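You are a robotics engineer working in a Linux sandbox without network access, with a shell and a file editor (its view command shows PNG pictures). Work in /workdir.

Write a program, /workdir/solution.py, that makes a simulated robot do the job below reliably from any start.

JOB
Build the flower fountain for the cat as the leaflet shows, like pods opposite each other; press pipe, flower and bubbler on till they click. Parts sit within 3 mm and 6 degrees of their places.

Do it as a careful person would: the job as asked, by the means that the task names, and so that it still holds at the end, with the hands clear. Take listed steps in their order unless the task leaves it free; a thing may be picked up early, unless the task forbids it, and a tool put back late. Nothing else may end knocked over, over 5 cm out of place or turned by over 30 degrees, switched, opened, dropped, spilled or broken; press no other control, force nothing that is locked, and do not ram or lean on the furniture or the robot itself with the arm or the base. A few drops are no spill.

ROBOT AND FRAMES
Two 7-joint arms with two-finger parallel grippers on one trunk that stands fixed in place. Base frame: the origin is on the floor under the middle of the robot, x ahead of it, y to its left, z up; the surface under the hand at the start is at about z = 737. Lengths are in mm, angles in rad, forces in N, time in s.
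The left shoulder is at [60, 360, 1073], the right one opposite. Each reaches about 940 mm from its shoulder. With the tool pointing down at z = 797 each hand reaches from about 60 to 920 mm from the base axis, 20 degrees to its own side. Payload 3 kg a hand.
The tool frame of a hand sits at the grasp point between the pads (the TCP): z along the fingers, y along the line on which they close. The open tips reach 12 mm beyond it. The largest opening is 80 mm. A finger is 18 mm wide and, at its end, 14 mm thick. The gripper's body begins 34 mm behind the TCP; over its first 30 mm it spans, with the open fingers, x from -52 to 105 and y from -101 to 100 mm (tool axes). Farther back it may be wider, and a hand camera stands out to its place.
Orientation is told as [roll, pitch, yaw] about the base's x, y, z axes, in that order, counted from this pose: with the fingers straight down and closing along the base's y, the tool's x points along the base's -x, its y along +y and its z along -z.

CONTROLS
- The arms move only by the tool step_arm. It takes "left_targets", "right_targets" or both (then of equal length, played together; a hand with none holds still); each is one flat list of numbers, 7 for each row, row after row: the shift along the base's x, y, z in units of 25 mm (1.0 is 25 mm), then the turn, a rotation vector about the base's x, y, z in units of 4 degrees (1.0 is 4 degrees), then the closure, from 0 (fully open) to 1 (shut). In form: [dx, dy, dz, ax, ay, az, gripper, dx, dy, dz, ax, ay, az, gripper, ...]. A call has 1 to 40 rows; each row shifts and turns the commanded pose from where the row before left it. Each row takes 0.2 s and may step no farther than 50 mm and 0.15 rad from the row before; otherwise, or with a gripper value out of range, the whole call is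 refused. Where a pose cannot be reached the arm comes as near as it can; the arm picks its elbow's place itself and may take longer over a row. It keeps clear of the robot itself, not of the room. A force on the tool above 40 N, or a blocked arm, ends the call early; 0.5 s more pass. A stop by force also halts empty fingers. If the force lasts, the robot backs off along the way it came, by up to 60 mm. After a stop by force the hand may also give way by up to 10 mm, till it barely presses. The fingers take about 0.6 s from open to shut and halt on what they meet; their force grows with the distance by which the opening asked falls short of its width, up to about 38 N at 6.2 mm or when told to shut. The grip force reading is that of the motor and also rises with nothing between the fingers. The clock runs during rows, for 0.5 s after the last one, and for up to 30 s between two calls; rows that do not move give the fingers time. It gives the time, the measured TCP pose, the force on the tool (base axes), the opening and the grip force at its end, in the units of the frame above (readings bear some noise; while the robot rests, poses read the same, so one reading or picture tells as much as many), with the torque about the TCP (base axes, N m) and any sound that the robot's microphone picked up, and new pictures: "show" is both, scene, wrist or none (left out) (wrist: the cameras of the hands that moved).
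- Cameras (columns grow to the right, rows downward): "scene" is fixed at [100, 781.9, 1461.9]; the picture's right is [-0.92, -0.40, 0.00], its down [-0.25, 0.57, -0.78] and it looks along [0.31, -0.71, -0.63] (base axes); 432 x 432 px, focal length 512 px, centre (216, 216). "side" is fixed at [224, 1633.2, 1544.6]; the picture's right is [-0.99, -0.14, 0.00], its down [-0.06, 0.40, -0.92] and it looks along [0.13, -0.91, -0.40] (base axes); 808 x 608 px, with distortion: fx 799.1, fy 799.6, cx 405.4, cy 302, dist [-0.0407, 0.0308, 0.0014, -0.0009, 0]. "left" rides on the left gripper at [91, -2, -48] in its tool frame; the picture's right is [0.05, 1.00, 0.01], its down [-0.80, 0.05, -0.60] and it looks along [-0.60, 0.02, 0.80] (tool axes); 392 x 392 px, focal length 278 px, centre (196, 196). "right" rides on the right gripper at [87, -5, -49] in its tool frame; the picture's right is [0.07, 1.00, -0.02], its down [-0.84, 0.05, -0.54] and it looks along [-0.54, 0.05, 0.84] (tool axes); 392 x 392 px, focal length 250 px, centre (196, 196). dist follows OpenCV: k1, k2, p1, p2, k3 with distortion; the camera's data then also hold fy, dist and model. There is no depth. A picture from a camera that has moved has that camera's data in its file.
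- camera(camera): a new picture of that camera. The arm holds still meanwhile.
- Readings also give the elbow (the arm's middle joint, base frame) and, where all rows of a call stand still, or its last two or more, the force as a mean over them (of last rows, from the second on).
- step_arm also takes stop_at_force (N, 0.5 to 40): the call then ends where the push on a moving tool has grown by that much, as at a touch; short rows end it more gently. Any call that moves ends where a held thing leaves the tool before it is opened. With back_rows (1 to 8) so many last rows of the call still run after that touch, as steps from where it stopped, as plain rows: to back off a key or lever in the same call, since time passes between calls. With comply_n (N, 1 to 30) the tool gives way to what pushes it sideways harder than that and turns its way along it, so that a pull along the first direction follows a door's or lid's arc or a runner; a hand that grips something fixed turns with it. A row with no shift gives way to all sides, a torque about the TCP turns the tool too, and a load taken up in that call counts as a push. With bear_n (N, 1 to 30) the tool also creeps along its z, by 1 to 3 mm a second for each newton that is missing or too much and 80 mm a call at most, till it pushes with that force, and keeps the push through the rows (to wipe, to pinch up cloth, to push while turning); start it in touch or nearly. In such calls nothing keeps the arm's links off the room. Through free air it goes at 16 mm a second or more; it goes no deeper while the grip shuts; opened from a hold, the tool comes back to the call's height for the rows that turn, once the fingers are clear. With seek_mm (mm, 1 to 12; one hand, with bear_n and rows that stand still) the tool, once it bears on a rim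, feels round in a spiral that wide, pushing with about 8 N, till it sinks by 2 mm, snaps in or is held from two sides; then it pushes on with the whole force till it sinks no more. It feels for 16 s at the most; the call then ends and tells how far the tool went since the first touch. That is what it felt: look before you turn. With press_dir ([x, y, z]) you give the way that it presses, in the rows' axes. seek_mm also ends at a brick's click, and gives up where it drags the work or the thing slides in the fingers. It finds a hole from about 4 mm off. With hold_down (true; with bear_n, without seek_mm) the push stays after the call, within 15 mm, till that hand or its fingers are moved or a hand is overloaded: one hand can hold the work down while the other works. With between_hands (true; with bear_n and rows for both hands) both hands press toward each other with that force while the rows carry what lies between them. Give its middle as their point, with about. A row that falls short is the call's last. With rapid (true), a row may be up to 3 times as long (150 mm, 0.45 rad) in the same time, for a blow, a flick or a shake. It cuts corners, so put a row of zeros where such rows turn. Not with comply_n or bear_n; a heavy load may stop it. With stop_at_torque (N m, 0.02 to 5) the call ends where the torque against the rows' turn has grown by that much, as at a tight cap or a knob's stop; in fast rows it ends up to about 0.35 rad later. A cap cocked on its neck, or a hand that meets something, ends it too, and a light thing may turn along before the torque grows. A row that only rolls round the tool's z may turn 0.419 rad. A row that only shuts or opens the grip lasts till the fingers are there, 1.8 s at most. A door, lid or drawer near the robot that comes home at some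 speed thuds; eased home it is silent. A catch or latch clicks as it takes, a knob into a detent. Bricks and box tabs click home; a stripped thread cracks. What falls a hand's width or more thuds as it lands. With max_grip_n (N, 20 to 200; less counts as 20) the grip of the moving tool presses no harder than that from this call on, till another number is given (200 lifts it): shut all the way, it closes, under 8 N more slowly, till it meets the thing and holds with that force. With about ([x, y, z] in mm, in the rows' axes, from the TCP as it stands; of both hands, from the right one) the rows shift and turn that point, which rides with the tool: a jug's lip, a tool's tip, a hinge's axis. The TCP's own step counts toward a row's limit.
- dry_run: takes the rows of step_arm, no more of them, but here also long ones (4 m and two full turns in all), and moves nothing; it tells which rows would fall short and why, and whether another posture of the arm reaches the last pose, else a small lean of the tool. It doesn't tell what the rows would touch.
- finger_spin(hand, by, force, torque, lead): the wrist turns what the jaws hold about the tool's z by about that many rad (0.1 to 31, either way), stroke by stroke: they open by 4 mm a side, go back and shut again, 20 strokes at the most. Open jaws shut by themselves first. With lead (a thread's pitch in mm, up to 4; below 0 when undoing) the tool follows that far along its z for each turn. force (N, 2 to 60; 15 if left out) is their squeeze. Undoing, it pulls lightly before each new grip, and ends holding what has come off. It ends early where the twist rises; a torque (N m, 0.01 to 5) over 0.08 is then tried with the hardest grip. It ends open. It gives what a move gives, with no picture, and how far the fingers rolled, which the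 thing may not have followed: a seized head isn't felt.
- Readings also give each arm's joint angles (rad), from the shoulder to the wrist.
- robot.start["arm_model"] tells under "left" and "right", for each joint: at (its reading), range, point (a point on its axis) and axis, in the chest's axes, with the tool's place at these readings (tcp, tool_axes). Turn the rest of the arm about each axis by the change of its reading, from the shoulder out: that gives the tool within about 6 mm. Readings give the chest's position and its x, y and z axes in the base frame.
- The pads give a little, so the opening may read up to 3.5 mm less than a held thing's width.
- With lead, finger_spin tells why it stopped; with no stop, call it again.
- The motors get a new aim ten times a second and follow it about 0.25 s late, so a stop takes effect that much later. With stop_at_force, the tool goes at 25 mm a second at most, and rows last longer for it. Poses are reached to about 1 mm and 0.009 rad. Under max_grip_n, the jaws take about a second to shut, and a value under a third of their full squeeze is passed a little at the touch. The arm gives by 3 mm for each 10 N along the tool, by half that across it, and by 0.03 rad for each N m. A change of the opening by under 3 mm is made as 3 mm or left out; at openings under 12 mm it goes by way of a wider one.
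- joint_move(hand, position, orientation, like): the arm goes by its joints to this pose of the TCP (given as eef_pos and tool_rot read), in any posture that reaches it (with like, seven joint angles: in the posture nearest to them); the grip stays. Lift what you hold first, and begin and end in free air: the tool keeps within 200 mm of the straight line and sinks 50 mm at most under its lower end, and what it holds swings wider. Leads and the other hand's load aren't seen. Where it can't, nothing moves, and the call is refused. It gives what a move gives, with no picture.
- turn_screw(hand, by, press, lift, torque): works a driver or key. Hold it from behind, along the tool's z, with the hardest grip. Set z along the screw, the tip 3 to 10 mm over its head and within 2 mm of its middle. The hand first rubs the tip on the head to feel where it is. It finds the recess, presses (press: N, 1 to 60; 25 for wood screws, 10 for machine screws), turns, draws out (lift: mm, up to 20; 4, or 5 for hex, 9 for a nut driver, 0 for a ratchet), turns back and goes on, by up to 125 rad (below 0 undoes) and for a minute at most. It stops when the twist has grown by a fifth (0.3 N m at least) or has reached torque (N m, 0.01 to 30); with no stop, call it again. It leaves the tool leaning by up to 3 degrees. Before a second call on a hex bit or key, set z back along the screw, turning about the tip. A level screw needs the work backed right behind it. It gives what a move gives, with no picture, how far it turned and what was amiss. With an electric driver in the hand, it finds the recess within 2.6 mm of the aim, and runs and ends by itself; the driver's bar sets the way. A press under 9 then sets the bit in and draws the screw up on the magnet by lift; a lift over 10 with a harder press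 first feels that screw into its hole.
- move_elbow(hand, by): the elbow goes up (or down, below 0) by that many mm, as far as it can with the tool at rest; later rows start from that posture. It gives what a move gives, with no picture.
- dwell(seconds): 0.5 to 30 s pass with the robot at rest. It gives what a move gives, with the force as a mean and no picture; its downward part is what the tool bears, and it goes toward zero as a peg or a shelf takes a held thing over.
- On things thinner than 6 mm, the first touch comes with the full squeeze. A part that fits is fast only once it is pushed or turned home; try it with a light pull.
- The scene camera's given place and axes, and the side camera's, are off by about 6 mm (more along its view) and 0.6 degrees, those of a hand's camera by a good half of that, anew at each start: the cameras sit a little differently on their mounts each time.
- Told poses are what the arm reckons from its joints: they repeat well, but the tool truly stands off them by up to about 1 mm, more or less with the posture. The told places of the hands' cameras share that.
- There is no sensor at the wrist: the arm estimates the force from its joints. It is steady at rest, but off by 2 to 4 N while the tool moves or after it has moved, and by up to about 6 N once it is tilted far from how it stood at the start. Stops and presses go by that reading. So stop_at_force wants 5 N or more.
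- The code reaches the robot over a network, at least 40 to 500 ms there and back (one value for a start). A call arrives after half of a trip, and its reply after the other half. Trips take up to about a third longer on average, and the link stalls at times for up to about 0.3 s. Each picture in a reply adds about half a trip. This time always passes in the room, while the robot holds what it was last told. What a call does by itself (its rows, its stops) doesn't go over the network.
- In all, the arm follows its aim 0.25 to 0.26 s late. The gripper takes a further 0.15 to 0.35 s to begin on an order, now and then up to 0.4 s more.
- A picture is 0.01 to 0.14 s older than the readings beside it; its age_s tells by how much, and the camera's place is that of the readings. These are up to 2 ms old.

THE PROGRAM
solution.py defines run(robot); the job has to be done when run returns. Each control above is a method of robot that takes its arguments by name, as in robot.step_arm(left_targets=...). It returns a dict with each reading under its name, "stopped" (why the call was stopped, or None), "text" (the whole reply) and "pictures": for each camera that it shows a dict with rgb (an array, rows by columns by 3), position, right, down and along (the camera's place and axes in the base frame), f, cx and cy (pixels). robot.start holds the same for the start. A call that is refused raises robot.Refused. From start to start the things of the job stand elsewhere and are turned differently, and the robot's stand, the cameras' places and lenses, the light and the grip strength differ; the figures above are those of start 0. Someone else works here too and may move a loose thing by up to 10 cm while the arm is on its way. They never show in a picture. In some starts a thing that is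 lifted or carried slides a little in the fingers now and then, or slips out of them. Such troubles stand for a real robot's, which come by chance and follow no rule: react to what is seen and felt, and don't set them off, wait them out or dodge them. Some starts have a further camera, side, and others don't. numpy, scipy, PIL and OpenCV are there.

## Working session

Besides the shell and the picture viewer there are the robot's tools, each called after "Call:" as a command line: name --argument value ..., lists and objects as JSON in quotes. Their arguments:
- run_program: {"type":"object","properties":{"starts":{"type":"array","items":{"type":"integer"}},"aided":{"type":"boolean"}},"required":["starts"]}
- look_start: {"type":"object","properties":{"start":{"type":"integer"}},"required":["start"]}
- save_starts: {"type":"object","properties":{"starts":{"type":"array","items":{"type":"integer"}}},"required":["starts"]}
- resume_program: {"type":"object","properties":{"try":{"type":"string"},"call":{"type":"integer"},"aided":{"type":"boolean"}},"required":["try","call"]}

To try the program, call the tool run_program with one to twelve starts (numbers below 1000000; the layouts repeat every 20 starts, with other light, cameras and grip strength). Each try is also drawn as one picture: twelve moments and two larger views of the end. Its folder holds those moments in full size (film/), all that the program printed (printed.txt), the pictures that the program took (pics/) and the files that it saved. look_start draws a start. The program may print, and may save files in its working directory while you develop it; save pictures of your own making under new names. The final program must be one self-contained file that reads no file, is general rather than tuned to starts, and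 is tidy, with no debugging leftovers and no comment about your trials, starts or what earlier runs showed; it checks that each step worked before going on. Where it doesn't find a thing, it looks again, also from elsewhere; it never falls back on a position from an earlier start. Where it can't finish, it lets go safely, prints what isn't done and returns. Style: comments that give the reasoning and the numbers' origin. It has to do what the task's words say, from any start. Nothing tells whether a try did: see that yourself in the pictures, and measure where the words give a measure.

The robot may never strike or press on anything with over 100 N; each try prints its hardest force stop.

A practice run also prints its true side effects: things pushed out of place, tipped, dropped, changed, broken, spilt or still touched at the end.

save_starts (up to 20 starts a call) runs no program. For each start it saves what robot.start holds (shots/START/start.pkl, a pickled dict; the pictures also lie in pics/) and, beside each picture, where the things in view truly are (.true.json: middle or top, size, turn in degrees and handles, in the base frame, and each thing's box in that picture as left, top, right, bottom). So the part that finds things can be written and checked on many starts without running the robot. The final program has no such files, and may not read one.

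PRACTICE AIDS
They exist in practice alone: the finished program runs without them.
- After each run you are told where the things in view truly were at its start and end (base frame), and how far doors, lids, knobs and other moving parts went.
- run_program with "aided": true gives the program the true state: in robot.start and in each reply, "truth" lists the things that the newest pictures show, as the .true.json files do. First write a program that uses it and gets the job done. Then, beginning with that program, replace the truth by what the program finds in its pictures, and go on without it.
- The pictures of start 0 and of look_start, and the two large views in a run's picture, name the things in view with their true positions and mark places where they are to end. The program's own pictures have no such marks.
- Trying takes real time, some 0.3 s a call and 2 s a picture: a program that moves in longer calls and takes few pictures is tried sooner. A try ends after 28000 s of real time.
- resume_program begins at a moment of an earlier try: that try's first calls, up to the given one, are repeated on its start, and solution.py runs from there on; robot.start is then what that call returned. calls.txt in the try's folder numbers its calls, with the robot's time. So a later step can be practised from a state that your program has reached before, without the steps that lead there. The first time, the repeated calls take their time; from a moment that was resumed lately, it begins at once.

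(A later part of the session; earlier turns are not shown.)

Call:
run_program --starts '[100,101,103,104,105,106,107,109,110,111]' --aided true

```text
start 100: the program ran to its end; ended at 742 s after 503 calls; force stops 0; side effects: none; picture: runs/017_start100/film.png
truly, at the start (base frame, mm): fountain pump middle [569.0, 82.0, 764.0], turned -14.0 degrees; pump foam block middle [385.0, 265.0, 757.0], turned 128.0 degrees; pump foam block middle [577.0, -257.0, 757.0], turned -4.0 degrees; filter carrier middle [665.0, -385.0, 760.0], turned 170.0 degrees; charcoal pod middle [448.0, 143.0, 754.0], turned 103.0 degrees; resin pod middle [392.0, -147.0, 754.0], turned 72.0 degrees; charcoal pod middle [519.0, -245.0, 754.0], turned 61.0 degrees; resin pod middle [368.0, 13.0, 754.0], turned 113.0 degrees; drinking dish middle [648.0, 243.0, 758.0], turned 75.0 degrees; leaf collar middle [380.0, 94.0, 752.0], turned -15.0 degrees; riser pipe middle [501.0, -427.0, 799.0], turned -88.0 degrees; flower spout middle [388.0, -421.0, 754.0], turned -15.0 degrees; spout bubbler middle [453.0, 432.0, 754.0], turned 175.0 degrees; fountain basin middle [536.0, -100.0, 769.0], turned -52.0 degrees; fountain leaflet middle [839.0, -81.0, 876.0], turned -101.0 degrees
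truly, at the end (base frame, mm): fountain pump middle [536.0, -100.0, 770.0], turned -52.0 degrees; pump foam block middle [513.0, -71.0, 763.0], turned 129.0 degrees; pump foam block middle [559.0, -129.0, 763.0], turned -53.0 degrees; filter carrier middle [536.0, -100.0, 805.0], turned -142.0 degrees; charcoal pod middle [542.0, -53.0, 809.0], turned 81.0 degrees; resin pod middle [584.0, -106.0, 809.0], turned 80.0 degrees; charcoal pod middle [530.0, -148.0, 809.0], turned -157.0 degrees; resin pod middle [489.0, -94.0, 809.0], turned 90.0 degrees; drinking dish middle [536.0, -100.0, 830.0], turned 53.0 degrees; leaf collar middle [538.0, -102.0, 854.0], turned -53.0 degrees; riser pipe middle [536.0, -100.0, 827.0], turned -51.0 degrees; flower spout middle [536.0, -100.0, 877.0], turned 38.0 degrees; spout bubbler middle [536.0, -100.0, 890.0], turned 123.0 degrees
742 The fountain is built.

start 101: the program ran to its end; ended at 731 s after 506 calls; force stops 0; side effects: none; picture: runs/017_start101/film.png
truly, at the start (base frame, mm): fountain pump middle [373.0, 27.0, 759.0], turned 25.0 degrees; pump foam block middle [352.0, -177.0, 752.0], turned -52.0 degrees; pump foam block middle [412.0, 360.0, 752.0], turned 27.0 degrees; filter carrier middle [620.0, -188.0, 755.0], turned -3.0 degrees; charcoal pod middle [368.0, 435.0, 749.0], turned 179.0 degrees; resin pod middle [454.0, -109.0, 749.0], turned -123.0 degrees; charcoal pod middle [392.0, 197.0, 749.0], turned -57.0 degrees; resin pod middle [367.0, -289.0, 749.0], turned -78.0 degrees; drinking dish middle [530.0, 235.0, 753.0], turned -166.0 degrees; leaf collar middle [564.0, 393.0, 747.0], turned 80.0 degrees; riser pipe middle [558.0, -327.0, 794.0], turned -88.0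 degrees; flower spout middle [424.0, -236.0, 749.0], turned -144.0 degrees; spout bubbler middle [333.0, 160.0, 749.0], turned 20.0 degrees; fountain basin middle [531.0, 22.0, 764.0], turned -128.0 degrees
truly, at the end (base frame, mm): fountain pump middle [531.0, 22.0, 765.0], turned 53.0 degrees; pump foam block middle [553.0, 52.0, 758.0], turned 52.0 degrees; pump foam block middle [507.0, -6.0, 758.0], turned 52.0 degrees; filter carrier middle [531.0, 22.0, 800.0], turned 52.0 degrees; charcoal pod middle [537.0, -25.0, 804.0], turned 126.0 degrees; resin pod middle [579.0, 28.0, 804.0], turned -140.0 degrees; charcoal pod middle [526.0, 69.0, 804.0], turned -65.0 degrees; resin pod middle [483.0, 16.0, 804.0], turned -56.0 degrees; drinking dish middle [531.0, 22.0, 825.0], turned 172.0 degrees; leaf collar middle [532.0, 23.0, 849.0], turned 52.0 degrees; riser pipe middle [531.0, 22.0, 822.0], turned -50.0 degrees; flower spout middle [531.0, 22.0, 871.0], turned -128.0 degrees; spout bubbler middle [531.0, 22.0, 885.0], turned -1.0 degrees
731 The fountain is built.

start 103: the program ran to its end; ended at 965 s after 515 calls; force stops 0; side effects: none; picture: runs/017_start103/film.png
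truly, at the start (base frame, mm): fountain pump middle [473.0, -92.0, 753.0], turned -89.0 degrees; pump foam block middle [478.0, -297.0, 746.0], turned 165.0 degrees; pump foam block middle [457.0, -392.0, 746.0], turned 84.0 degrees; filter carrier middle [591.0, 144.0, 749.0], turned -131.0 degrees; charcoal pod middle [438.0, -6.0, 743.0], turned -102.0 degrees; resin pod middle [426.0, 110.0, 743.0], turned -6.0 degrees; charcoal pod middle [400.0, 165.0, 743.0], turned 15.0 degrees; resin pod middle [601.0, 307.0, 743.0], turned 17.0 degrees; drinking dish middle [648.0, -313.0, 747.0], turned -104.0 degrees; leaf collar middle [533.0, -482.0, 741.0], turned -175.0 degrees; riser pipe middle [587.0, -463.0, 788.0], turned -90.0 degrees; flower spout middle [430.0, -197.0, 743.0], turned -37.0 degrees; spout bubbler middle [419.0, -64.0, 743.0], turned 92.0 degrees; fountain basin middle [644.0, -84.0, 758.0], turned -118.0 degrees
truly, at the end (base frame, mm): fountain pump middle [644.0, -85.0, 759.0], turned -118.0 degrees; pump foam block middle [662.0, -52.0, 752.0], turned -118.0 degrees; pump foam block middle [626.0, -117.0, 752.0], turned 62.0 degrees; filter carrier middle [645.0, -85.0, 794.0], turned -118.0 degrees; charcoal pod middle [690.0, -72.0, 798.0], turned -130.0 degrees; resin pod middle [631.0, -39.0, 798.0], turned -19.0 degrees; charcoal pod middle [599.0, -100.0, 798.0], turned -13.0 degrees; resin pod middle [659.0, -132.0, 798.0], turned -26.0 degrees; drinking dish middle [645.0, -85.0, 819.0], turned -88.0 degrees; leaf collar middle [643.0, -86.0, 843.0], turned -156.0 degrees; riser pipe middle [644.0, -85.0, 816.0], turned -60.0 degrees; flower spout middle [644.0, -85.0, 866.0], turned -27.0 degrees; spout bubbler middle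 [644.0, -85.0, 879.0], turned 110.0 degrees
965 The fountain is built.

start 104: the program ran to its end; ended at 1084 s after 578 calls; force stops 0; side effects: none; picture: runs/017_start104/film.png
truly, at the start (base frame, mm): fountain pump middle [547.0, 362.0, 759.0], turned -40.0 degrees; pump foam block middle [371.0, -6.0, 752.0], turned 171.0 degrees; pump foam block middle [413.0, -252.0, 752.0], turned 93.0 degrees; filter carrier middle [613.0, 180.0, 755.0], turned -175.0 degrees; charcoal pod middle [432.0, -482.0, 749.0], turned 104.0 degrees; resin pod middle [466.0, -365.0, 749.0], turned -95.0 degrees; charcoal pod middle [409.0, -176.0, 749.0], turned 28.0 degrees; resin pod middle [415.0, -399.0, 749.0], turned -131.0 degrees; drinking dish middle [618.0, -288.0, 753.0], turned -109.0 degrees; leaf collar middle [350.0, -80.0, 747.0], turned 61.0 degrees; riser pipe middle [548.0, -424.0, 794.0], turned -83.0 degrees; flower spout middle [448.0, 133.0, 749.0], turned -9.0 degrees; spout bubbler middle [386.0, 276.0, 749.0], turned -171.0 degrees; fountain basin middle [608.0, -18.0, 764.0], turned -81.0 degrees
truly, at the end (base frame, mm): fountain pump middle [608.0, -18.0, 765.0], turned -82.0 degrees; pump foam block middle [602.0, 18.0, 758.0], turned 99.0 degrees; pump foam block middle [613.0, -54.0, 758.0], turned 98.0 degrees; filter carrier middle [609.0, -18.0, 800.0], turned 102.0 degrees; charcoal pod middle [569.0, 8.0, 804.0], turned 162.0 degrees; resin pod middle [582.0, -58.0, 804.0], turned -135.0 degrees; charcoal pod middle [650.0, -44.0, 804.0], turned 52.0 degrees; resin pod middle [635.0, 23.0, 804.0], turned -73.0 degrees; drinking dish middle [609.0, -17.0, 825.0], turned -78.0 degrees; leaf collar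 middle [608.0, -15.0, 849.0], turned 106.0 degrees; riser pipe middle [608.0, -18.0, 822.0], turned -45.0 degrees; flower spout middle [608.0, -18.0, 872.0], turned -33.0 degrees
562 Looking again: the resin pod slipped out of the fingers.
1083 The fountain is built.

start 105: the program ran to its end; ended at 946 s after 597 calls; force stops 0; side effects: none; picture: runs/017_start105/film.png
truly, at the start (base frame, mm): fountain pump middle [645.0, -297.0, 756.0], turned -49.0 degrees; pump foam block middle [541.0, -44.0, 749.0], turned 35.0 degrees; pump foam block middle [498.0, -7.0, 749.0], turned 6.0 degrees; filter carrier middle [770.0, 286.0, 752.0], turned 21.0 degrees; charcoal pod middle [553.0, -469.0, 746.0], turned -124.0 degrees; resin pod middle [525.0, 312.0, 746.0], turned 32.0 degrees; charcoal pod middle [614.0, 80.0, 746.0], turned 15.0 degrees; resin pod middle [516.0, -405.0, 746.0], turned 109.0 degrees; drinking dish middle [780.0, -278.0, 750.0], turned 166.0 degrees; leaf collar middle [700.0, 111.0, 744.0], turned 125.0 degrees; riser pipe middle [679.0, -425.0, 791.0], turned -92.0 degrees; flower spout middle [576.0, 7.0, 746.0], turned 5.0 degrees; spout bubbler middle [580.0, -144.0, 746.0], turned -109.0 degrees; fountain basin middle [749.0, -72.0, 762.0], turned -133.0 degrees
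truly, at the end (base frame, mm): fountain pump middle [749.0, -72.0, 762.0], turned 47.0 degrees; pump foam block middle [723.0, -99.0, 756.0], turned 47.0 degrees; pump foam block middle [774.0, -46.0, 756.0], turned 47.0 degrees; filter carrier middle [749.0, -72.0, 797.0], turned 137.0 degrees; charcoal pod middle [797.0, -69.0, 801.0], turned -92.0 degrees; resin pod middle [747.0, -24.0, 801.0], turned 49.0 degrees; charcoal pod middle [701.0, -74.0, 801.0], turned 2.0 degrees; resin pod middle [751.0, -120.0, 801.0], turned 111.0 degrees; drinking dish middle [750.0, -72.0, 822.0], turned -177.0 degrees; leaf collar middle [749.0, -70.0, 846.0], turned 120.0 degrees; riser pipe middle [749.0, -72.0, 820.0], turned -60.0 degrees; flower spout middle [749.0, -72.0, 869.0], turned 3.0 degrees; spout bubbler middle [749.0, -72.0, 883.0], turned -106.0 degrees
233 Looking again: the foam block is not where it was.
946 The fountain is built.

start 106: the program ran to its end; ended at 1121 s after 651 calls; force stops 0; side effects: none; picture: runs/017_start106/film.png
truly, at the start (base frame, mm): fountain pump middle [316.0, 266.0, 770.0], turned 148.0 degrees; pump foam block middle [455.0, -47.0, 763.0], turned -153.0 degrees; pump foam block middle [383.0, 453.0, 763.0], turned -34.0 degrees; filter carrier middle [652.0, -159.0, 766.0], turned 112.0 degrees; charcoal pod middle [435.0, -129.0, 760.0], turned 90.0 degrees; resin pod middle [513.0, -197.0, 760.0], turned 25.0 degrees; charcoal pod middle [379.0, 47.0, 760.0], turned 105.0 degrees; resin pod middle [554.0, -325.0, 760.0], turned -100.0 degrees; drinking dish middle [532.0, 371.0, 764.0], turned 120.0 degrees; leaf collar middle [352.0, 136.0, 757.0], turned -63.0 degrees; riser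 pipe middle [643.0, -283.0, 805.0], turned -84.0 degrees; flower spout middle [452.0, 192.0, 760.0], turned 123.0 degrees; spout bubbler middle [447.0, -300.0, 760.0], turned -6.0 degrees; fountain basin middle [548.0, 43.0, 775.0], turned -43.0 degrees
truly, at the end (base frame, mm): fountain pump middle [548.0, 43.0, 776.0], turned 137.0 degrees; pump foam block middle [574.0, 18.0, 769.0], turned 137.0 degrees; pump foam block middle [521.0, 69.0, 769.0], turned -43.0 degrees; filter carrier middle [548.0, 43.0, 811.0], turned 137.0 degrees; charcoal pod middle [546.0, 91.0, 815.0], turned 107.0 degrees; resin pod middle [500.0, 41.0, 815.0], turned 39.0 degrees; charcoal pod middle [549.0, -5.0, 815.0], turned 62.0 degrees; resin pod middle [597.0, 45.0, 815.0], turned -68.0 degrees; drinking dish middle [548.0, 43.0, 836.0], turned 92.0 degrees; leaf collar middle [549.0, 41.0, 859.0], turned -82.0 degrees; riser pipe middle [548.0, 43.0, 833.0], turned -55.0 degrees; flower spout middle [548.0, 43.0, 882.0], turned 92.0 degrees; spout bubbler middle [548.0, 43.0, 896.0], turned 178.0 degrees
929 Looking again: the bubbler slipped out of the fingers.
1121 The fountain is built.

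start 107: the program ran to its end; ended at 881 s after 561 calls; force stops 0; side effects: none; picture: runs/017_start107/film.png
truly, at the start (base frame, mm): fountain pump middle [464.0, 6.0, 770.0], turned -72.0 degrees; pump foam block middle [442.0, 352.0, 763.0], turned 16.0 degrees; pump foam block middle [519.0, -189.0, 763.0], turned -45.0 degrees; filter carrier middle [687.0, 189.0, 766.0], turned 44.0 degrees; charcoal pod middle [876.0, -311.0, 760.0], turned -116.0 degrees; resin pod middle [480.0, -152.0, 760.0], turned -97.0 degrees; charcoal pod middle [531.0, -370.0, 760.0], turned -27.0 degrees; resin pod middle [514.0, 85.0, 760.0], turned 106.0 degrees; drinking dish middle [721.0, -292.0, 764.0], turned -83.0 degrees; leaf collar middle [562.0, 374.0, 757.0], turned -25.0 degrees; riser pipe middle [729.0, -444.0, 805.0], turned -82.0 degrees; flower spout middle [751.0, 26.0, 760.0], turned 26.0 degrees; spout bubbler middle [476.0, 143.0, 759.0], turned -42.0 degrees; fountain basin middle [643.0, -66.0, 775.0], turned -124.0 degrees
truly, at the end (base frame, mm): fountain pump middle [643.0, -67.0, 776.0], turned -124.0 degrees; pump foam block middle [623.0, -97.0, 769.0], turned -124.0 degrees; pump foam block middle [663.0, -35.0, 769.0], turned 56.0 degrees; filter carrier middle [643.0, -66.0, 811.0], turned 56.0 degrees; charcoal pod middle [597.0, -75.0, 815.0], turned -105.0 degrees; resin pod middle [633.0, -20.0, 815.0], turned -71.0 degrees; charcoal pod middle [691.0, -57.0, 815.0], turned -1.0 degrees; resin pod middle [652.0, -113.0, 815.0], turned 103.0 degrees; drinking dish middle [643.0, -67.0, 836.0], turned -63.0 degrees; leaf collar middle [644.0, -69.0, 859.0], turned -87.0 degrees; riser pipe middle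 [643.0, -67.0, 833.0], turned -55.0 degrees; flower spout middle [643.0, -67.0, 882.0], turned 12.0 degrees; spout bubbler middle [643.0, -67.0, 896.0], turned -45.0 degrees
710 Looking again: the leaf collar is not where it was.
881 The fountain is built.

start 109: the program ran to its end; ended at 770 s after 503 calls; force stops 0; side effects: none; picture: runs/017_start109/film.png
truly, at the start (base frame, mm): fountain pump middle [520.0, -13.0, 758.0], turned -87.0 degrees; pump foam block middle [622.0, 235.0, 751.0], turned -10.0 degrees; pump foam block middle [679.0, 292.0, 751.0], turned 169.0 degrees; filter carrier middle [797.0, 85.0, 754.0], turned 141.0 degrees; charcoal pod middle [507.0, 112.0, 748.0], turned -40.0 degrees; resin pod middle [421.0, -280.0, 748.0], turned 103.0 degrees; charcoal pod middle [582.0, 25.0, 748.0], turned -22.0 degrees; resin pod middle [526.0, 245.0, 748.0], turned 134.0 degrees; drinking dish middle [576.0, -316.0, 752.0], turned 83.0 degrees; leaf collar middle [457.0, -39.0, 746.0], turned -64.0 degrees; riser pipe middle [537.0, -470.0, 793.0], turned -104.0 degrees; flower spout middle [383.0, -469.0, 748.0], turned 177.0 degrees; spout bubbler middle [499.0, -145.0, 748.0], turned -60.0 degrees; fountain basin middle [688.0, -94.0, 763.0], turned -67.0 degrees; fountain leaflet middle [946.0, -213.0, 870.0], turned -104.0 degrees
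truly, at the end (base frame, mm): fountain pump middle [688.0, -94.0, 764.0], turned -67.0 degrees; pump foam block middle [702.0, -129.0, 757.0], turned 113.0 degrees; pump foam block middle [673.0, -60.0, 757.0], turned 113.0 degrees; filter carrier middle [688.0, -94.0, 799.0], turned 113.0 degrees; charcoal pod middle [733.0, -113.0, 803.0], turned -77.0 degrees; resin pod middle [670.0, -138.0, 803.0], turned 50.0 degrees; charcoal pod middle [644.0, -77.0, 803.0], turned -134.0 degrees; resin pod middle [707.0, -50.0, 803.0], turned 111.0 degrees; drinking dish middle [689.0, -94.0, 824.0], turned 98.0 degrees; leaf collar middle [690.0, -96.0, 848.0], turned -67.0 degrees; riser pipe middle [688.0, -94.0, 821.0], turned -65.0 degrees; flower spout middle [688.0, -94.0, 870.0], turned -157.0 degrees; spout bubbler middle [688.0, -94.0, 884.0], turned -68.0 degrees
770 The fountain is built.

start 110: the program ran to its end; ended at 824 s after 553 calls; force stops 0; side effects: none; picture: runs/017_start110/film.png
truly, at the start (base frame, mm): fountain pump middle [534.0, 2.0, 759.0], turned 127.0 degrees; pump foam block middle [442.0, 522.0, 752.0], turned -112.0 degrees; pump foam block middle [464.0, 236.0, 752.0], turned 19.0 degrees; filter carrier middle [716.0, -101.0, 755.0], turned 177.0 degrees; charcoal pod middle [610.0, -311.0, 749.0], turned -75.0 degrees; resin pod middle [535.0, 240.0, 749.0], turned 57.0 degrees; charcoal pod middle [490.0, 387.0, 749.0], turned 109.0 degrees; resin pod middle [594.0, 503.0, 749.0], turned 78.0 degrees; drinking dish middle [668.0, 342.0, 753.0], turned -89.0 degrees; leaf collar middle [549.0, -121.0, 746.0], turned 179.0 degrees; riser pipe middle [669.0, -248.0, 794.0], turned -85.0 degrees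; flower spout middle [496.0, 159.0, 749.0], turned -19.0 degrees; spout bubbler middle [444.0, -122.0, 748.0], turned -6.0 degrees; fountain basin middle [627.0, 112.0, 764.0], turned -76.0 degrees
truly, at the end (base frame, mm): fountain pump middle [627.0, 111.0, 765.0], turned 104.0 degrees; pump foam block middle [618.0, 148.0, 758.0], turned 102.0 degrees; pump foam block middle [635.0, 76.0, 758.0], turned 104.0 degrees; filter carrier middle [627.0, 111.0, 800.0], turned -165.0 degrees; charcoal pod middle [602.0, 69.0, 804.0], turned -91.0 degrees; resin pod middle [668.0, 86.0, 804.0], turned 27.0 degrees; charcoal pod middle [651.0, 153.0, 804.0], turned 94.0 degrees; resin pod middle [585.0, 135.0, 804.0], turned 33.0 degrees; drinking dish middle [627.0, 111.0, 825.0], turned -105.0 degrees; leaf collar middle [625.0, 110.0, 848.0], turned -148.0 degrees; riser pipe middle [627.0, 111.0, 822.0], turned -58.0 degrees; flower spout middle [627.0, 111.0, 871.0], turned -31.0 degrees; spout bubbler middle [627.0, 111.0, 885.0], turned 22.0 degrees
551 Looking again: the resin pod is not where it was.
824 The fountain is built.

start 111: the program ran to its end; ended at 889 s after 527 calls; force stops 0; side effects: none; picture: runs/017_start111/film.png
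truly, at the start (base frame, mm): fountain pump middle [438.0, -5.0, 752.0], turned -58.0 degrees; pump foam block middle [371.0, 140.0, 745.0], turned 171.0 degrees; pump foam block middle [450.0, 70.0, 745.0], turned 57.0 degrees; filter carrier middle [549.0, 294.0, 748.0], turned 12.0 degrees; charcoal pod middle [481.0, -258.0, 742.0], turned 129.0 degrees; resin pod middle [478.0, -183.0, 742.0], turned -20.0 degrees; charcoal pod middle [441.0, -409.0, 742.0], turned 10.0 degrees; resin pod middle [370.0, -16.0, 742.0], turned -88.0 degrees; drinking dish middle [643.0, -205.0, 746.0], turned -68.0 degrees; leaf collar middle [427.0, -119.0, 739.0], turned 18.0 degrees; riser pipe middle [598.0, -374.0, 787.0], turned -87.0 degrees; flower spout middle [361.0, 297.0, 742.0], turned -163.0 degrees; spout bubbler middle [384.0, 406.0, 741.0], turned 180.0 degrees; fountain basin middle [632.0, 23.0, 757.0], turned -103.0 degrees
truly, at the end (base frame, mm): fountain pump middle [631.0, 22.0, 758.0], turned -102.0 degrees; pump foam block middle [623.0, -14.0, 751.0], turned 77.0 degrees; pump foam block middle [639.0, 58.0, 751.0], turned 78.0 degrees; filter carrier middle [631.0, 22.0, 793.0], turned -12.0 degrees; charcoal pod middle [671.0, 48.0, 797.0], turned 161.0 degrees; resin pod middle [656.0, -20.0, 797.0], turned -3.0 degrees; charcoal pod middle [590.0, -5.0, 797.0], turned 58.0 degrees; resin pod middle [605.0, 62.0, 797.0], turned -100.0 degrees; drinking dish middle [631.0, 22.0, 818.0], turned -57.0 degrees; leaf collar middle [633.0, 23.0, 841.0], turned 42.0 degrees; riser pipe middle [631.0, 22.0, 815.0], turned -54.0 degrees; flower spout middle [631.0, 22.0, 864.0], turned 168.0 degrees; spout bubbler middle [631.0, 22.0, 878.0], turned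 138.0 degrees
889 The fountain is built.
```

View /workdir/runs/017_start104/film.png

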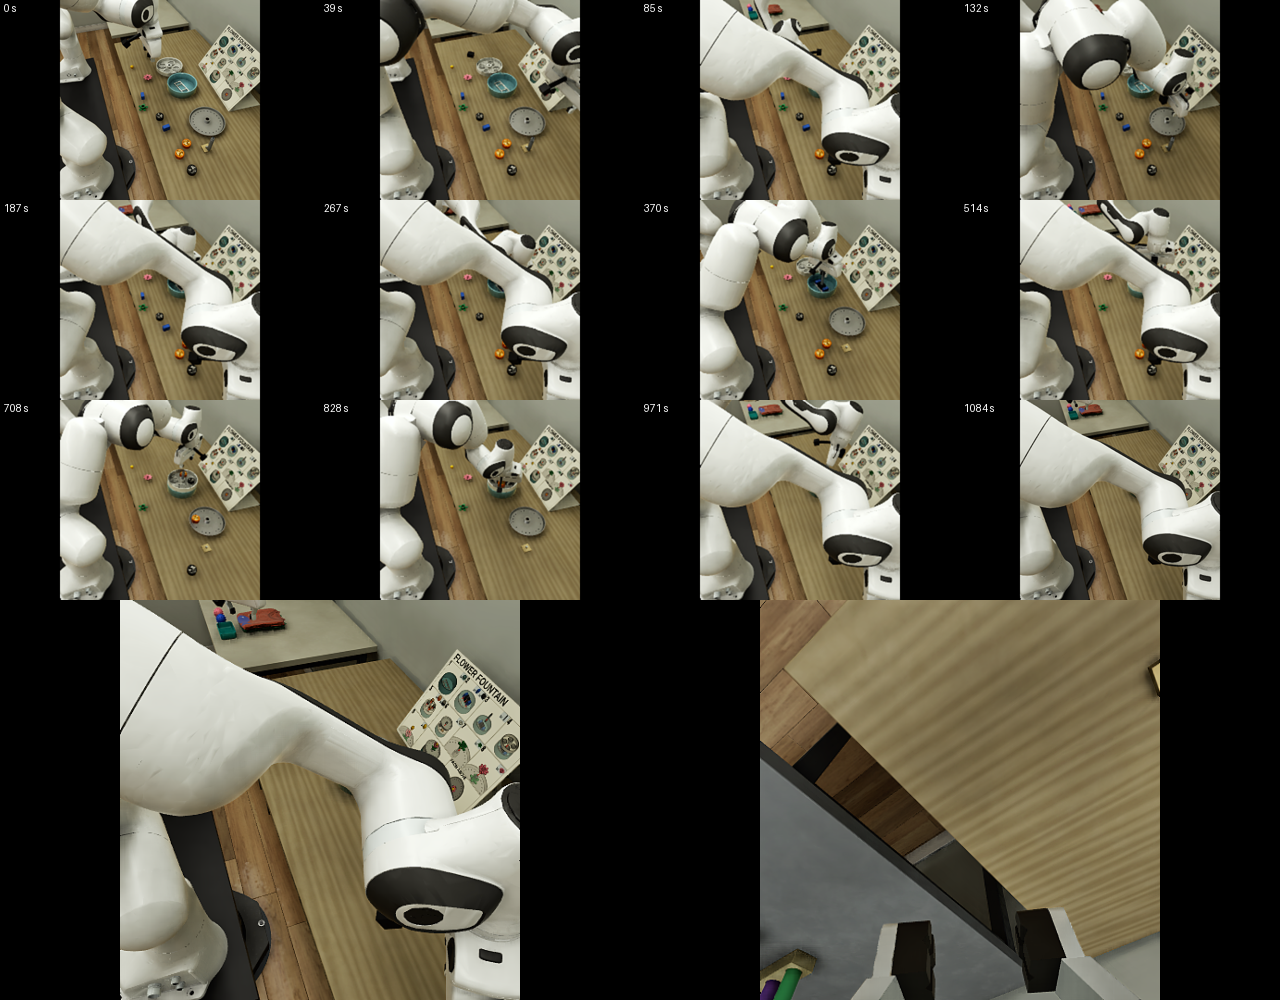

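```bash
cd /workdir; awk '$1>=548 && $1<=760' runs/017_start104/log.txt | grep -v -E "survey|^ *[0-9.]+      [a-z]|sight_f|shot" | cut -c1-200 | head -50; echo; awk '$1>=915' runs/017_start106/log.txt | grep -v -E "survey|^ *[0-9.]+      [a-z]|sight_f|shot" | cut -c1-200
```

```text
 555.3    right {'stop_at_force': 7} [465.7, -364.5, 761.6] F [-1.2, -1.5, 1.5] w 53.5 
 557.1    right {'max_grip_n': 200} [465.5, -364.6, 761.5] F [-1.4, -1.4, 1.8] w 38.8 
 558.6   SEAT [635.   22.6 793.2] home z 816.5
 562.0    right {} [584.4, -205.9, 811.7] F [-2.3, -1.6, -0.5] w 0.0 ['stopped in row 11 (right hand): the held thing left the tool; the commanded pose is now the measured one']
 562.0 PRINT Looking again: the resin pod slipped out of the fingers.
 630.0     SUP examine 0.94 resin pod err [0.4 0.2 0.1] dyaw -0.0 tilt 0/0
 630.0     SUP examine 0.94 resin pod err [0.5 0.3 0.1] dyaw 0.0 tilt 1/0
 630.0     SUP examine 0.94 resin pod err [0.4 0.2 0.1] dyaw -0.0 tilt 0/0
 649.9     SUP examine 0.88 resin pod err [ 0.1 -0.4  0.2] dyaw -0.0 tilt 0/0
 649.9     SUP examine 0.90 resin pod err [ 0.2 -0.5  0.2] dyaw 0.0 tilt 3/0
 649.9     SUP examine 0.88 resin pod err [ 0.1 -0.4  0.2] dyaw -0.0 tilt 0/0
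 649.9 STOCK table 738.2 [array([ 1.9, -0.5,  9. ]), array([-1.6,  2.4, 10.4])]
 649.9 PLAN resin pod right cost 0.4  [ 415.1 -399.4  738.2] [-0. -0.]
 670.9     SUP pick_up 0.93 resin pod err [-0.1 -0.6  0.2] dyaw -0.0 tilt 0/0
 674.3     SUP pick_up 0.93 resin pod err [-0.1 -0.6  0.6] dyaw -0.0 tilt 0/0
 677.7    right {'stop_at_force': 7} [414.7, -399.4, 761.9] F [-1.0, 0.1, 0.8] w 53.9 
 679.4    right {'max_grip_n': 200} [414.7, -399.4, 762.0] F [-1.2, 0.0, 0.9] w 38.5 
 681.0   SEAT [635.1  22.2 793.2] home z 816.6
 688.5     SUP check_hold 0.96 resin pod err [ 0.3 -0.7 -0.2] dyaw 0.0 tilt 0/0
 688.5     SUP check_hold 0.96 resin pod err [ 0.3 -0.7 -0.3] dyaw 0.0 tilt 0/0
 688.5     SUP check_hold 0.96 resin pod err [ 0.5 -0.4 -0.5] dyaw 0.0 tilt 0/0
 688.5     SUP insert 0.85 filter carrier err [0.  0.2 0.2] dyaw -0.1 tilt 0/0
 696.6    right {'stop_at_force': 7} [635.2, 21.6, 831.7] F [-1.3, -0.3, -0.4] w 38.5 
 700.3    right {'stop_at_force': 7} [635.2, 22.2, 817.1] F [0.0, -0.3, 2.2] w 38.5 ['touch']
 718.2     SUP confirm 0.91 resin pod err [0.3 0.2 0.1] dyaw 0.0 tilt 0/0
 718.2     SUP confirm 0.91 resin pod err [0.3 0.2 0. ] dyaw 0.0 tilt 0/0
 718.2     SUP confirm 0.91 resin pod err [0.3 0.2 0.1] dyaw 0.0 tilt 0/0
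 718.2 PLAN charcoal pod right cost 0.3  [ 432.6 -481.7  738.2] [90. -0.]
 733.0     SUP pick_up 0.99 charcoal pod err [0.4 0.1 0.2] dyaw 0.0 tilt 0/0
 736.3     SUP pick_up 0.97 charcoal pod err [0.4 0.1 0. ] dyaw 0.0 tilt 0/0
 744.2    right {'stop_at_force': 7} [432.4, -482.1, 761.6] F [0.4, -0.2, 0.9] w 54.0 
 746.5    right {'max_grip_n': 200} [432.5, -482.1, 761.8] F [0.4, -0.1, 0.7] w 38.5 
 748.0   SEAT [569.    8.7 793.2] home z 817.0
 756.0     SUP check_hold 0.74 charcoal pod err [0.3 0.3 0.2] dyaw -0.0 tilt 0/0
 756.0     SUP check_hold 0.75 charcoal pod err [0.3 0.3 0.2] dyaw -0.0 tilt 0/0
 756.0     SUP check_hold 0.83 charcoal pod err [-0.5  0.8 -1.1] dyaw -0.0 tilt 2/0
 756.0     SUP insert 0.80 filter carrier err [0.1 0.3 0.2] dyaw -0.1 tilt 0/0

 917.0     SUP pick_up 0.92 bubbler err [-0.6 -0.3 -0.3] dyaw -0.0 tilt 0/0
 923.6    right {'stop_at_force': 7} [446.2, -300.3, 772.2] F [0.3, -0.3, -1.2] w 35.4 
 925.3    right {'max_grip_n': 200} [446.2, -300.3, 772.1] F [0.4, -0.1, -1.2] w 19.4 
 926.8   SEAT [547.8  43.1 884.7] home z 907.7
 929.2    right {} [505.2, -206.5, 821.4] F [-0.4, -1.3, -0.6] w 0.0 ['stopped in row 7 (right hand): the held thing left the tool; the commanded pose is now the measured one']
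 929.2 PRINT Looking again: the bubbler slipped out of the fingers.
 990.2     SUP examine 0.89 bubbler err [0.7 0.2 0.2] dyaw 0.0 tilt 90/90
 990.2     SUP examine 0.89 bubbler err [0.7 0.2 0.3] dyaw 0.0 tilt 90/90
 990.2     SUP examine 0.89 bubbler err [0.7 0.2 0.2] dyaw 0.0 tilt 90/90
 990.2 STOCK table 748.7 [array([-1. , -3.8,  0.6]), array([ 3. , -1.9,  4.7])]
 990.2 PLAN bubbler right cost 3.7 RELAY [ 567.2 -253.5  759.2] [-7.1 45. ]
 997.9     SUP pick_up 0.93 bubbler err [0.4 0.4 0.2] dyaw 0.0 tilt 90/90
1001.5     SUP pick_up 0.94 bubbler err [0.3 0.2 1. ] dyaw 0.0 tilt 90/90
1004.9    right {'stop_at_force': 7} [583.7, -256.0, 766.9] F [0.3, -1.3, 0.6] w 34.6 
1006.6    right {'max_grip_n': 200} [583.6, -255.9, 767.0] F [0.5, -1.1, 0.5] w 19.7 
1018.6    right {'stop_at_force': 7} [451.5, -150.3, 769.0] F [0.1, 0.1, 0.9] w 19.5 ['touch']
1021.5 PLAN bubbler left cost 4.1 RELAY [ 441.6 -150.3  753. ] [-0.1 30. ]
1034.4     SUP pick_up 0.93 bubbler err [-0.   0.6  0.1] dyaw -0.0 tilt 55/57
1038.3     SUP pick_up 0.94 bubbler err [-0.1  0.6  0.1] dyaw -0.0 tilt 55/57
1046.4    left {'stop_at_force': 7} [455.9, -149.1, 766.8] F [-0.5, -2.3, 1.0] w 34.6 
1048.1    left {'max_grip_n': 200} [456.1, -149.0, 767.0] F [-0.6, -2.0, 0.4] w 19.7 
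1065.3    left {'stop_at_force': 7} [452.6, -152.1, 768.3] F [1.2, -1.1, 0.1] w 19.7 ['touch']
1068.3 PLAN bubbler left cost 0.0  [ 449.7 -150.4  748.7] [-60.  -0.]
1080.3     SUP pick_up 0.97 bubbler err [ 0.4  0.5 -0.7] dyaw 0.0 tilt 0/0
1083.6     SUP pick_up 0.83 bubbler err [ 0.4  0.6 -0.5] dyaw 0.0 tilt 0/0
1091.1    left {'stop_at_force': 7} [450.5, -150.2, 772.2] F [-0.7, -0.9, 0.6] w 34.7 
1092.6    left {'max_grip_n': 200} [450.5, -150.1, 772.1] F [-0.7, -1.0, 0.5] w 19.4 
1094.1   SEAT [548.   43.8 884.7] home z 907.9
1099.1     SUP check_hold 0.52 bubbler err [ 0.5  0.8 -0.4] dyaw 0.0 tilt 0/0
1099.1     SUP check_hold 0.86 bubbler err [ 0.5  0.7 -1.1] dyaw 0.0 tilt 0/0
1099.1     SUP check_hold 0.93 bubbler err [ 1.4 -0.  -1.7] dyaw -0.0 tilt 3/0
1099.1     SUP insert 0.87 drinking dish err [ 0.6  0.3 -0.3] dyaw -0.3 tilt 0/0
1102.4    left {'stop_at_force': 7} [547.4, 44.2, 923.5] F [0.0, -1.9, 1.4] w 19.4 
1109.2    left {'stop_at_force': 7} [548.2, 43.4, 909.7] F [-0.4, -1.8, 0.8] w 19.4 ['touch']
1110.8    left {'bear_n': 20} [549.2, 43.0, 908.3] F [-2.8, 0.7, 19.2] w 19.4 ['heard: snap']
1112.5    left {'bear_n': 2} [547.9, 43.8, 908.5] F [0.0, -0.5, 2.9] w 19.4 
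1121.0 PRINT The fountain is built.
1121.0 cpu 58.623477882
```

```bash
cd /workdir && python sup.py 017 | cut -c1-170; grep -E -A16 "PLAN filter" runs/017_start104/log.txt | grep -v shot | cut -c1-160;  grep -E "SUP (confirm|sight_fountain).*filter" runs/017_start104/log.txt | cut -c1-120 | head -8; tail -5 runs/017_start104/log.txt
```

```text
hold 017/100 242.2 foam block 1 [(0.63, [-0.2, 0.3, -0.6]), (0.89, [-0.1, 0.1, -0.1]), (0.91, [0.2, -0.3, 0.1])]
hold 017/100 422.7 resin pod 1 [(0.26, [-0.0, -0.2, -0.9]), (0.96, [-0.0, -0.1, 0.1]), (0.96, [-0.2, -0.0, -0.1])]
hold 017/101 532.5 resin pod 1 [(0.48, [-0.2, -0.2, 0.2]), (0.8, [-0.0, -0.3, -0.6]), (0.63, [-0.8, -0.3, -0.8])]
hold 017/101 633.0 leaf collar 1 [(0.25, [-0.4, -0.0, 4.6]), (0.73, [-0.4, -0.1, 0.3]), (0.75, [0.4, -0.3, -0.2])]
hold 017/103 236.8 foam block 1 [(0.72, [0.6, -0.2, 0.9]), (0.89, [0.7, -0.1, 0.4]), (0.91, [0.4, -0.7, 0.7])]
hold 017/103 696.5 resin pod 1 [(0.23, [0.4, 0.2, -0.9]), (0.92, [0.3, 0.2, -0.0]), (0.96, [0.5, -0.5, -0.5])]
hold 017/104 879.8 drinking dish 1 [(0.19, [0.7, 0.0, 0.4]), (0.91, [0.4, -0.2, -0.4]), (0.95, [0.3, -0.3, -0.3])]
hold 017/105 332.9 foam block 1 [(0.52, [0.8, 0.8, -0.7]), (0.94, [0.7, 0.7, -0.0]), (0.96, [0.7, 0.6, -0.0])]
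hold 017/106 178.9 pump 1 [(0.75, [-0.0, 0.6, 0.3]), (0.96, [-0.2, 0.8, -0.3]), (0.96, [-0.3, 0.9, -0.4])]
hold 017/106 1099.1 bubbler 1 [(0.52, [0.5, 0.8, -0.4]), (0.86, [0.5, 0.7, -1.1]), (0.93, [1.4, -0.0, -1.7])]
hold 017/107 206.1 foam block 1 [(0.6, [-0.3, 0.0, 0.6]), (0.81, [-0.4, -0.1, 1.3]), (0.91, [0.4, 1.2, -0.2])]
hold 017/107 666.0 drinking dish 1 [(0.43, [-0.6, 0.2, -0.9]), (0.87, [-0.5, 0.3, -0.1]), (0.93, [-0.3, 0.2, -0.2])]
hold 017/110 137.7 pump 1 [(0.58, [-1.3, -0.4, -2.9]), (0.91, [-1.3, -0.4, -1.9]), (0.96, [-1.2, -0.8, -2.3])]
hold 017/110 196.6 foam block 1 [(0.29, [-0.2, -0.2, -0.8]), (0.93, [-0.2, -0.2, 0.2]), (0.93, [-0.3, 0.3, -0.1])]
hold 017/110 255.8 foam block 1 [(0.54, [-0.7, 0.3, -2.1]), (0.88, [-0.7, 0.4, -1.4]), (0.89, [-0.7, 0.3, -1.6])]
hold 017/110 452.8 resin pod 0 [(0.83, [-0.1, -0.1, -2.4]), (0.84, [-0.1, -0.1, -2.5]), (0.84, [0.0, -0.2, -2.4])]
hold 017/110 661.4 drinking dish 0 [(0.92, [0.5, -0.0, -2.1]), (0.94, [0.5, 0.0, -2.1]), (0.95, [0.5, -0.0, -2.1])]
hold 017/110 706.0 leaf collar 0 [(0.8, [0.1, 0.6, -2.3]), (0.81, [0.1, 0.5, -2.3]), (0.81, [0.3, 0.5, -2.4])]
hold 017/111 870.8 bubbler 1 [(0.3, [-0.1, 0.4, -0.0]), (0.87, [-0.0, 0.4, -1.3]), (0.9, [1.1, -0.2, -2.2])]
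check_ho bubbler    n 10 sup min 0.62 (017/107 861.1) med 0.82 xy max 0.9 (017/106 1099.1) z -1.3
check_ho charcoal p n 20 sup min 0.66 (017/105 525.3) med 0.93 xy max 1.3 (017/100 372.7) z -1.4
check_ho drinking d n 10 sup min 0.79 (017/106 744.4) med 0.91 xy max 0.9 (017/105 763.0) z -2.1
check_ho filter car n 10 sup min 0.83 (017/109 347.6) med 0.90 xy max 1.2 (017/111 373.4) z -1.2
check_ho flower     n 10 sup min 0.67 (017/107 823.2) med 0.70 xy max 0.9 (017/109 716.1) z -1.4
check_ho foam block n 20 sup min 0.73 (017/109 179.8) med 0.88 xy max 1.0 (017/105 332.9) z -1.4
check_ho leaf colla n 10 sup min 0.66 (017/109 668.9) med 0.76 xy max 1.3 (017/105 821.6) z -2.3
check_ho pipe       n 10 sup min 0.23 (017/101 285.1) med 0.43 xy max 1.4 (017/103 357.5) z 1.4
check_ho pump       n 10 sup min 0.61 (017/109 117.7) med 0.89 xy max 1.4 (017/110 137.7) z -1.9
check_ho resin pod  n 20 sup min 0.66 (017/111 634.8) med 0.91 xy max 1.8 (017/111 634.8) z -2.4
confirm  charcoal p n 60 sup min 0.64 (017/101 389.2) med 0.81 xy max 0.9 (017/104 523.0) z -1.9
confirm  drinking d n 30 sup min 0.89 (017/109 649.6) med 0.95 xy max 1.1 (017/109 649.6) z -2.1
confirm  filter car n 30 sup min 0.88 (017/101 346.0) med 0.90 xy max 0.9 (017/109 375.8) z 1.6
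confirm  foam block n 60 sup min 0.72 (017/109 267.5) med 0.82 xy max 0.9 (017/111 239.0) z -1.4
confirm  leaf colla n 30 sup min 0.75 (017/111 785.8) med 0.80 xy max 1.8 (017/105 854.6) z -1.6
confirm  pump       n 30 sup min 0.77 (017/111 183.8) med 0.90 xy max 1.1 (017/110 160.6) z -1.8
confirm  resin pod  n 60 sup min 0.80 (017/111 525.4) med 0.88 xy max 2.0 (017/111 525.4) z -1.9
examine  bubbler    n  3 sup min 0.89 (017/106 990.2) med 0.89 xy max 0.7 (017/106 990.2) z 0.3
examine  resin pod  n  6 sup min 0.88 (017/104 649.9) med 0.92 xy max 0.6 (017/104 630.0) z 0.2
insert   basin      n 40 sup min 0.63 (017/109 179.8) med 0.88 xy max 1.5 (017/106 305.6) z -1.6
insert   drinking d n 30 sup min 0.82 (017/109 716.1) med 0.92 xy max 1.1 (017/105 821.6) z -1.6
insert   filter car n 40 sup min 0.72 (017/100 422.7) med 0.85 xy max 1.6 (017/105 701.7) z -1.6
pick_up  bubbler    n 26 sup min 0.77 (017/110 795.5) med 0.93 xy max 0.9 (017/101 699.5) z -1.5
pick_up  charcoal p n 40 sup min 0.77 (017/101 357.5) med 0.97 xy max 0.9 (017/100 465.4) z -1.6
pick_up  drinking d n 20 sup min 0.91 (017/103 751.9) med 0.95 xy max 1.4 (017/109 609.1) z -2.1
pick_up  filter car n 22 sup min 0.74 (017/101 304.5) med 0.92 xy max 1.7 (017/109 331.5) z 1.9
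pick_up  flower     n 20 sup min 0.73 (017/107 812.9) med 0.88 xy max 0.8 (017/110 748.0) z -1.6
pick_up  foam block n 44 sup min 0.12 (017/105 232.7) med 0.95 xy max 93.3 (017/105 232.7) z -2.3
pick_up  leaf colla n 22 sup min 0.08 (017/107 710.2) med 0.86 xy max 85.8 (017/107 710.2) z -2.2
pick_up  pipe       n 20 sup min 0.69 (017/101 271.0) med 0.79 xy max 2.0 (017/107 304.0) z -5.6
pick_up  pump       n 20 sup min 0.95 (017/111 146.2) med 0.99 xy max 0.8 (017/109 105.7) z -2.8
pick_up  resin pod  n 43 sup min 0.06 (017/110 551.3) med 0.84 xy max 79.3 (017/110 551.3) z -2.1
sight_fo basin      n 81 sup min 0.60 (017/105 313.2) med 0.84 xy max 2.3 (017/109 148.6) z -1.6
sight_fo drinking d n 52 sup min 0.82 (017/109 689.7) med 0.96 xy max 1.3 (017/109 689.7) z -1.6
sight_fo filter car n102 sup min 0.65 (017/109 602.8) med 0.82 xy max 1.9 (017/105 603.1) z -1.6
 377.1 PLAN filter carrier right cost 5.3  [612.6 180.1 739.1] [-175.6   43. ]
 381.5     SUP sight_fountain 0.82 basin err [-0.1 -0.2  0.2] dyaw -0.3 tilt 0/0
 387.0     SUP pick_up 0.96 filter carrier err [-0.2  0.1  1.1] dyaw -0.5 tilt 0/0
 390.9     SUP pick_up 0.97 filter carrier err [-0.2 -0.1  1.1] dyaw -0.5 tilt 0/0
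 399.1    right {'stop_at_force': 7} [611.8, 180.0, 771.0] F [-2.6, 0.4, 0.5] w 44.0 
 401.3    right {'max_grip_n': 200} [611.3, 179.7, 770.6] F [-2.4, 1.5, -0.5] w 29.6 
 402.8   SEAT [607.4 -18.5 783.2] home z 814.7
 408.7     SUP check_hold 0.89 filter carrier err [-0.2 -0.4  0.9] dyaw -0.3 tilt 0/0
 408.7     SUP check_hold 0.94 filter carrier err [-0.4 -0.4  0.7] dyaw 0.1 tilt 0/0
 408.7     SUP check_hold 0.95 filter carrier err [-0.4 -0.5  1.2] dyaw 0.1 tilt 1/0
 412.1    right {'stop_at_force': 7} [607.0, -17.5, 909.3] F [-2.0, -3.7, 0.9] w 29.6 
 419.9    right {'stop_at_force': 7} [607.1, -16.9, 815.7] F [-3.2, -3.0, 2.7] w 29.6 ['touch']
 437.5     SUP sight_fountain 0.91 filter carrier err [ 0.1 -0.2  0.2] dyaw 0.0 tilt 0/0
 437.5     SUP confirm 0.91 filter carrier err [ 0.1 -0.2  0.7] dyaw 0.0 tilt 0/0
 437.5     SUP confirm 0.91 filter carrier err [ 0.1 -0.2  0.7] dyaw 0.0 tilt 0/0
 437.5     SUP confirm 0.91 filter carrier err [ 0.1 -0.2  0.7] dyaw 0.0 tilt 0/0
 454.1     SUP sight_fountain 0.94 filter carrier err [0.3 0.1 0.2] dyaw -0.0 tilt 0/0
 523.0     SUP sight_fountain 0.86 filter carrier err [-0.   0.4  0.2] dyaw -0.1 tilt 0/0
 538.2     SUP sight_fountain 0.85 filter carrier err [-0.1  0.4  0.2] dyaw -0.1 tilt 0/0
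 664.9     SUP sight_fountain 0.85 filter carrier err [-0.2 -0.   0.2] dyaw -0.1 tilt 0/0
1069.2    right {'stop_at_force': 7} [608.3, -17.4, 899.4] F [-0.3, -1.8, 0.3] w 19.5 ['touch']
1071.0    right {'bear_n': 20} [609.5, -16.7, 898.3] F [-2.5, -2.9, 19.9] w 19.5 ['heard: snap']
1072.7    right {'bear_n': 2} [607.8, -16.9, 898.3] F [1.8, -0.9, 1.7] w 19.5 
1083.3 PRINT The fountain is built.
1083.3 cpu 69.77779862199999
```

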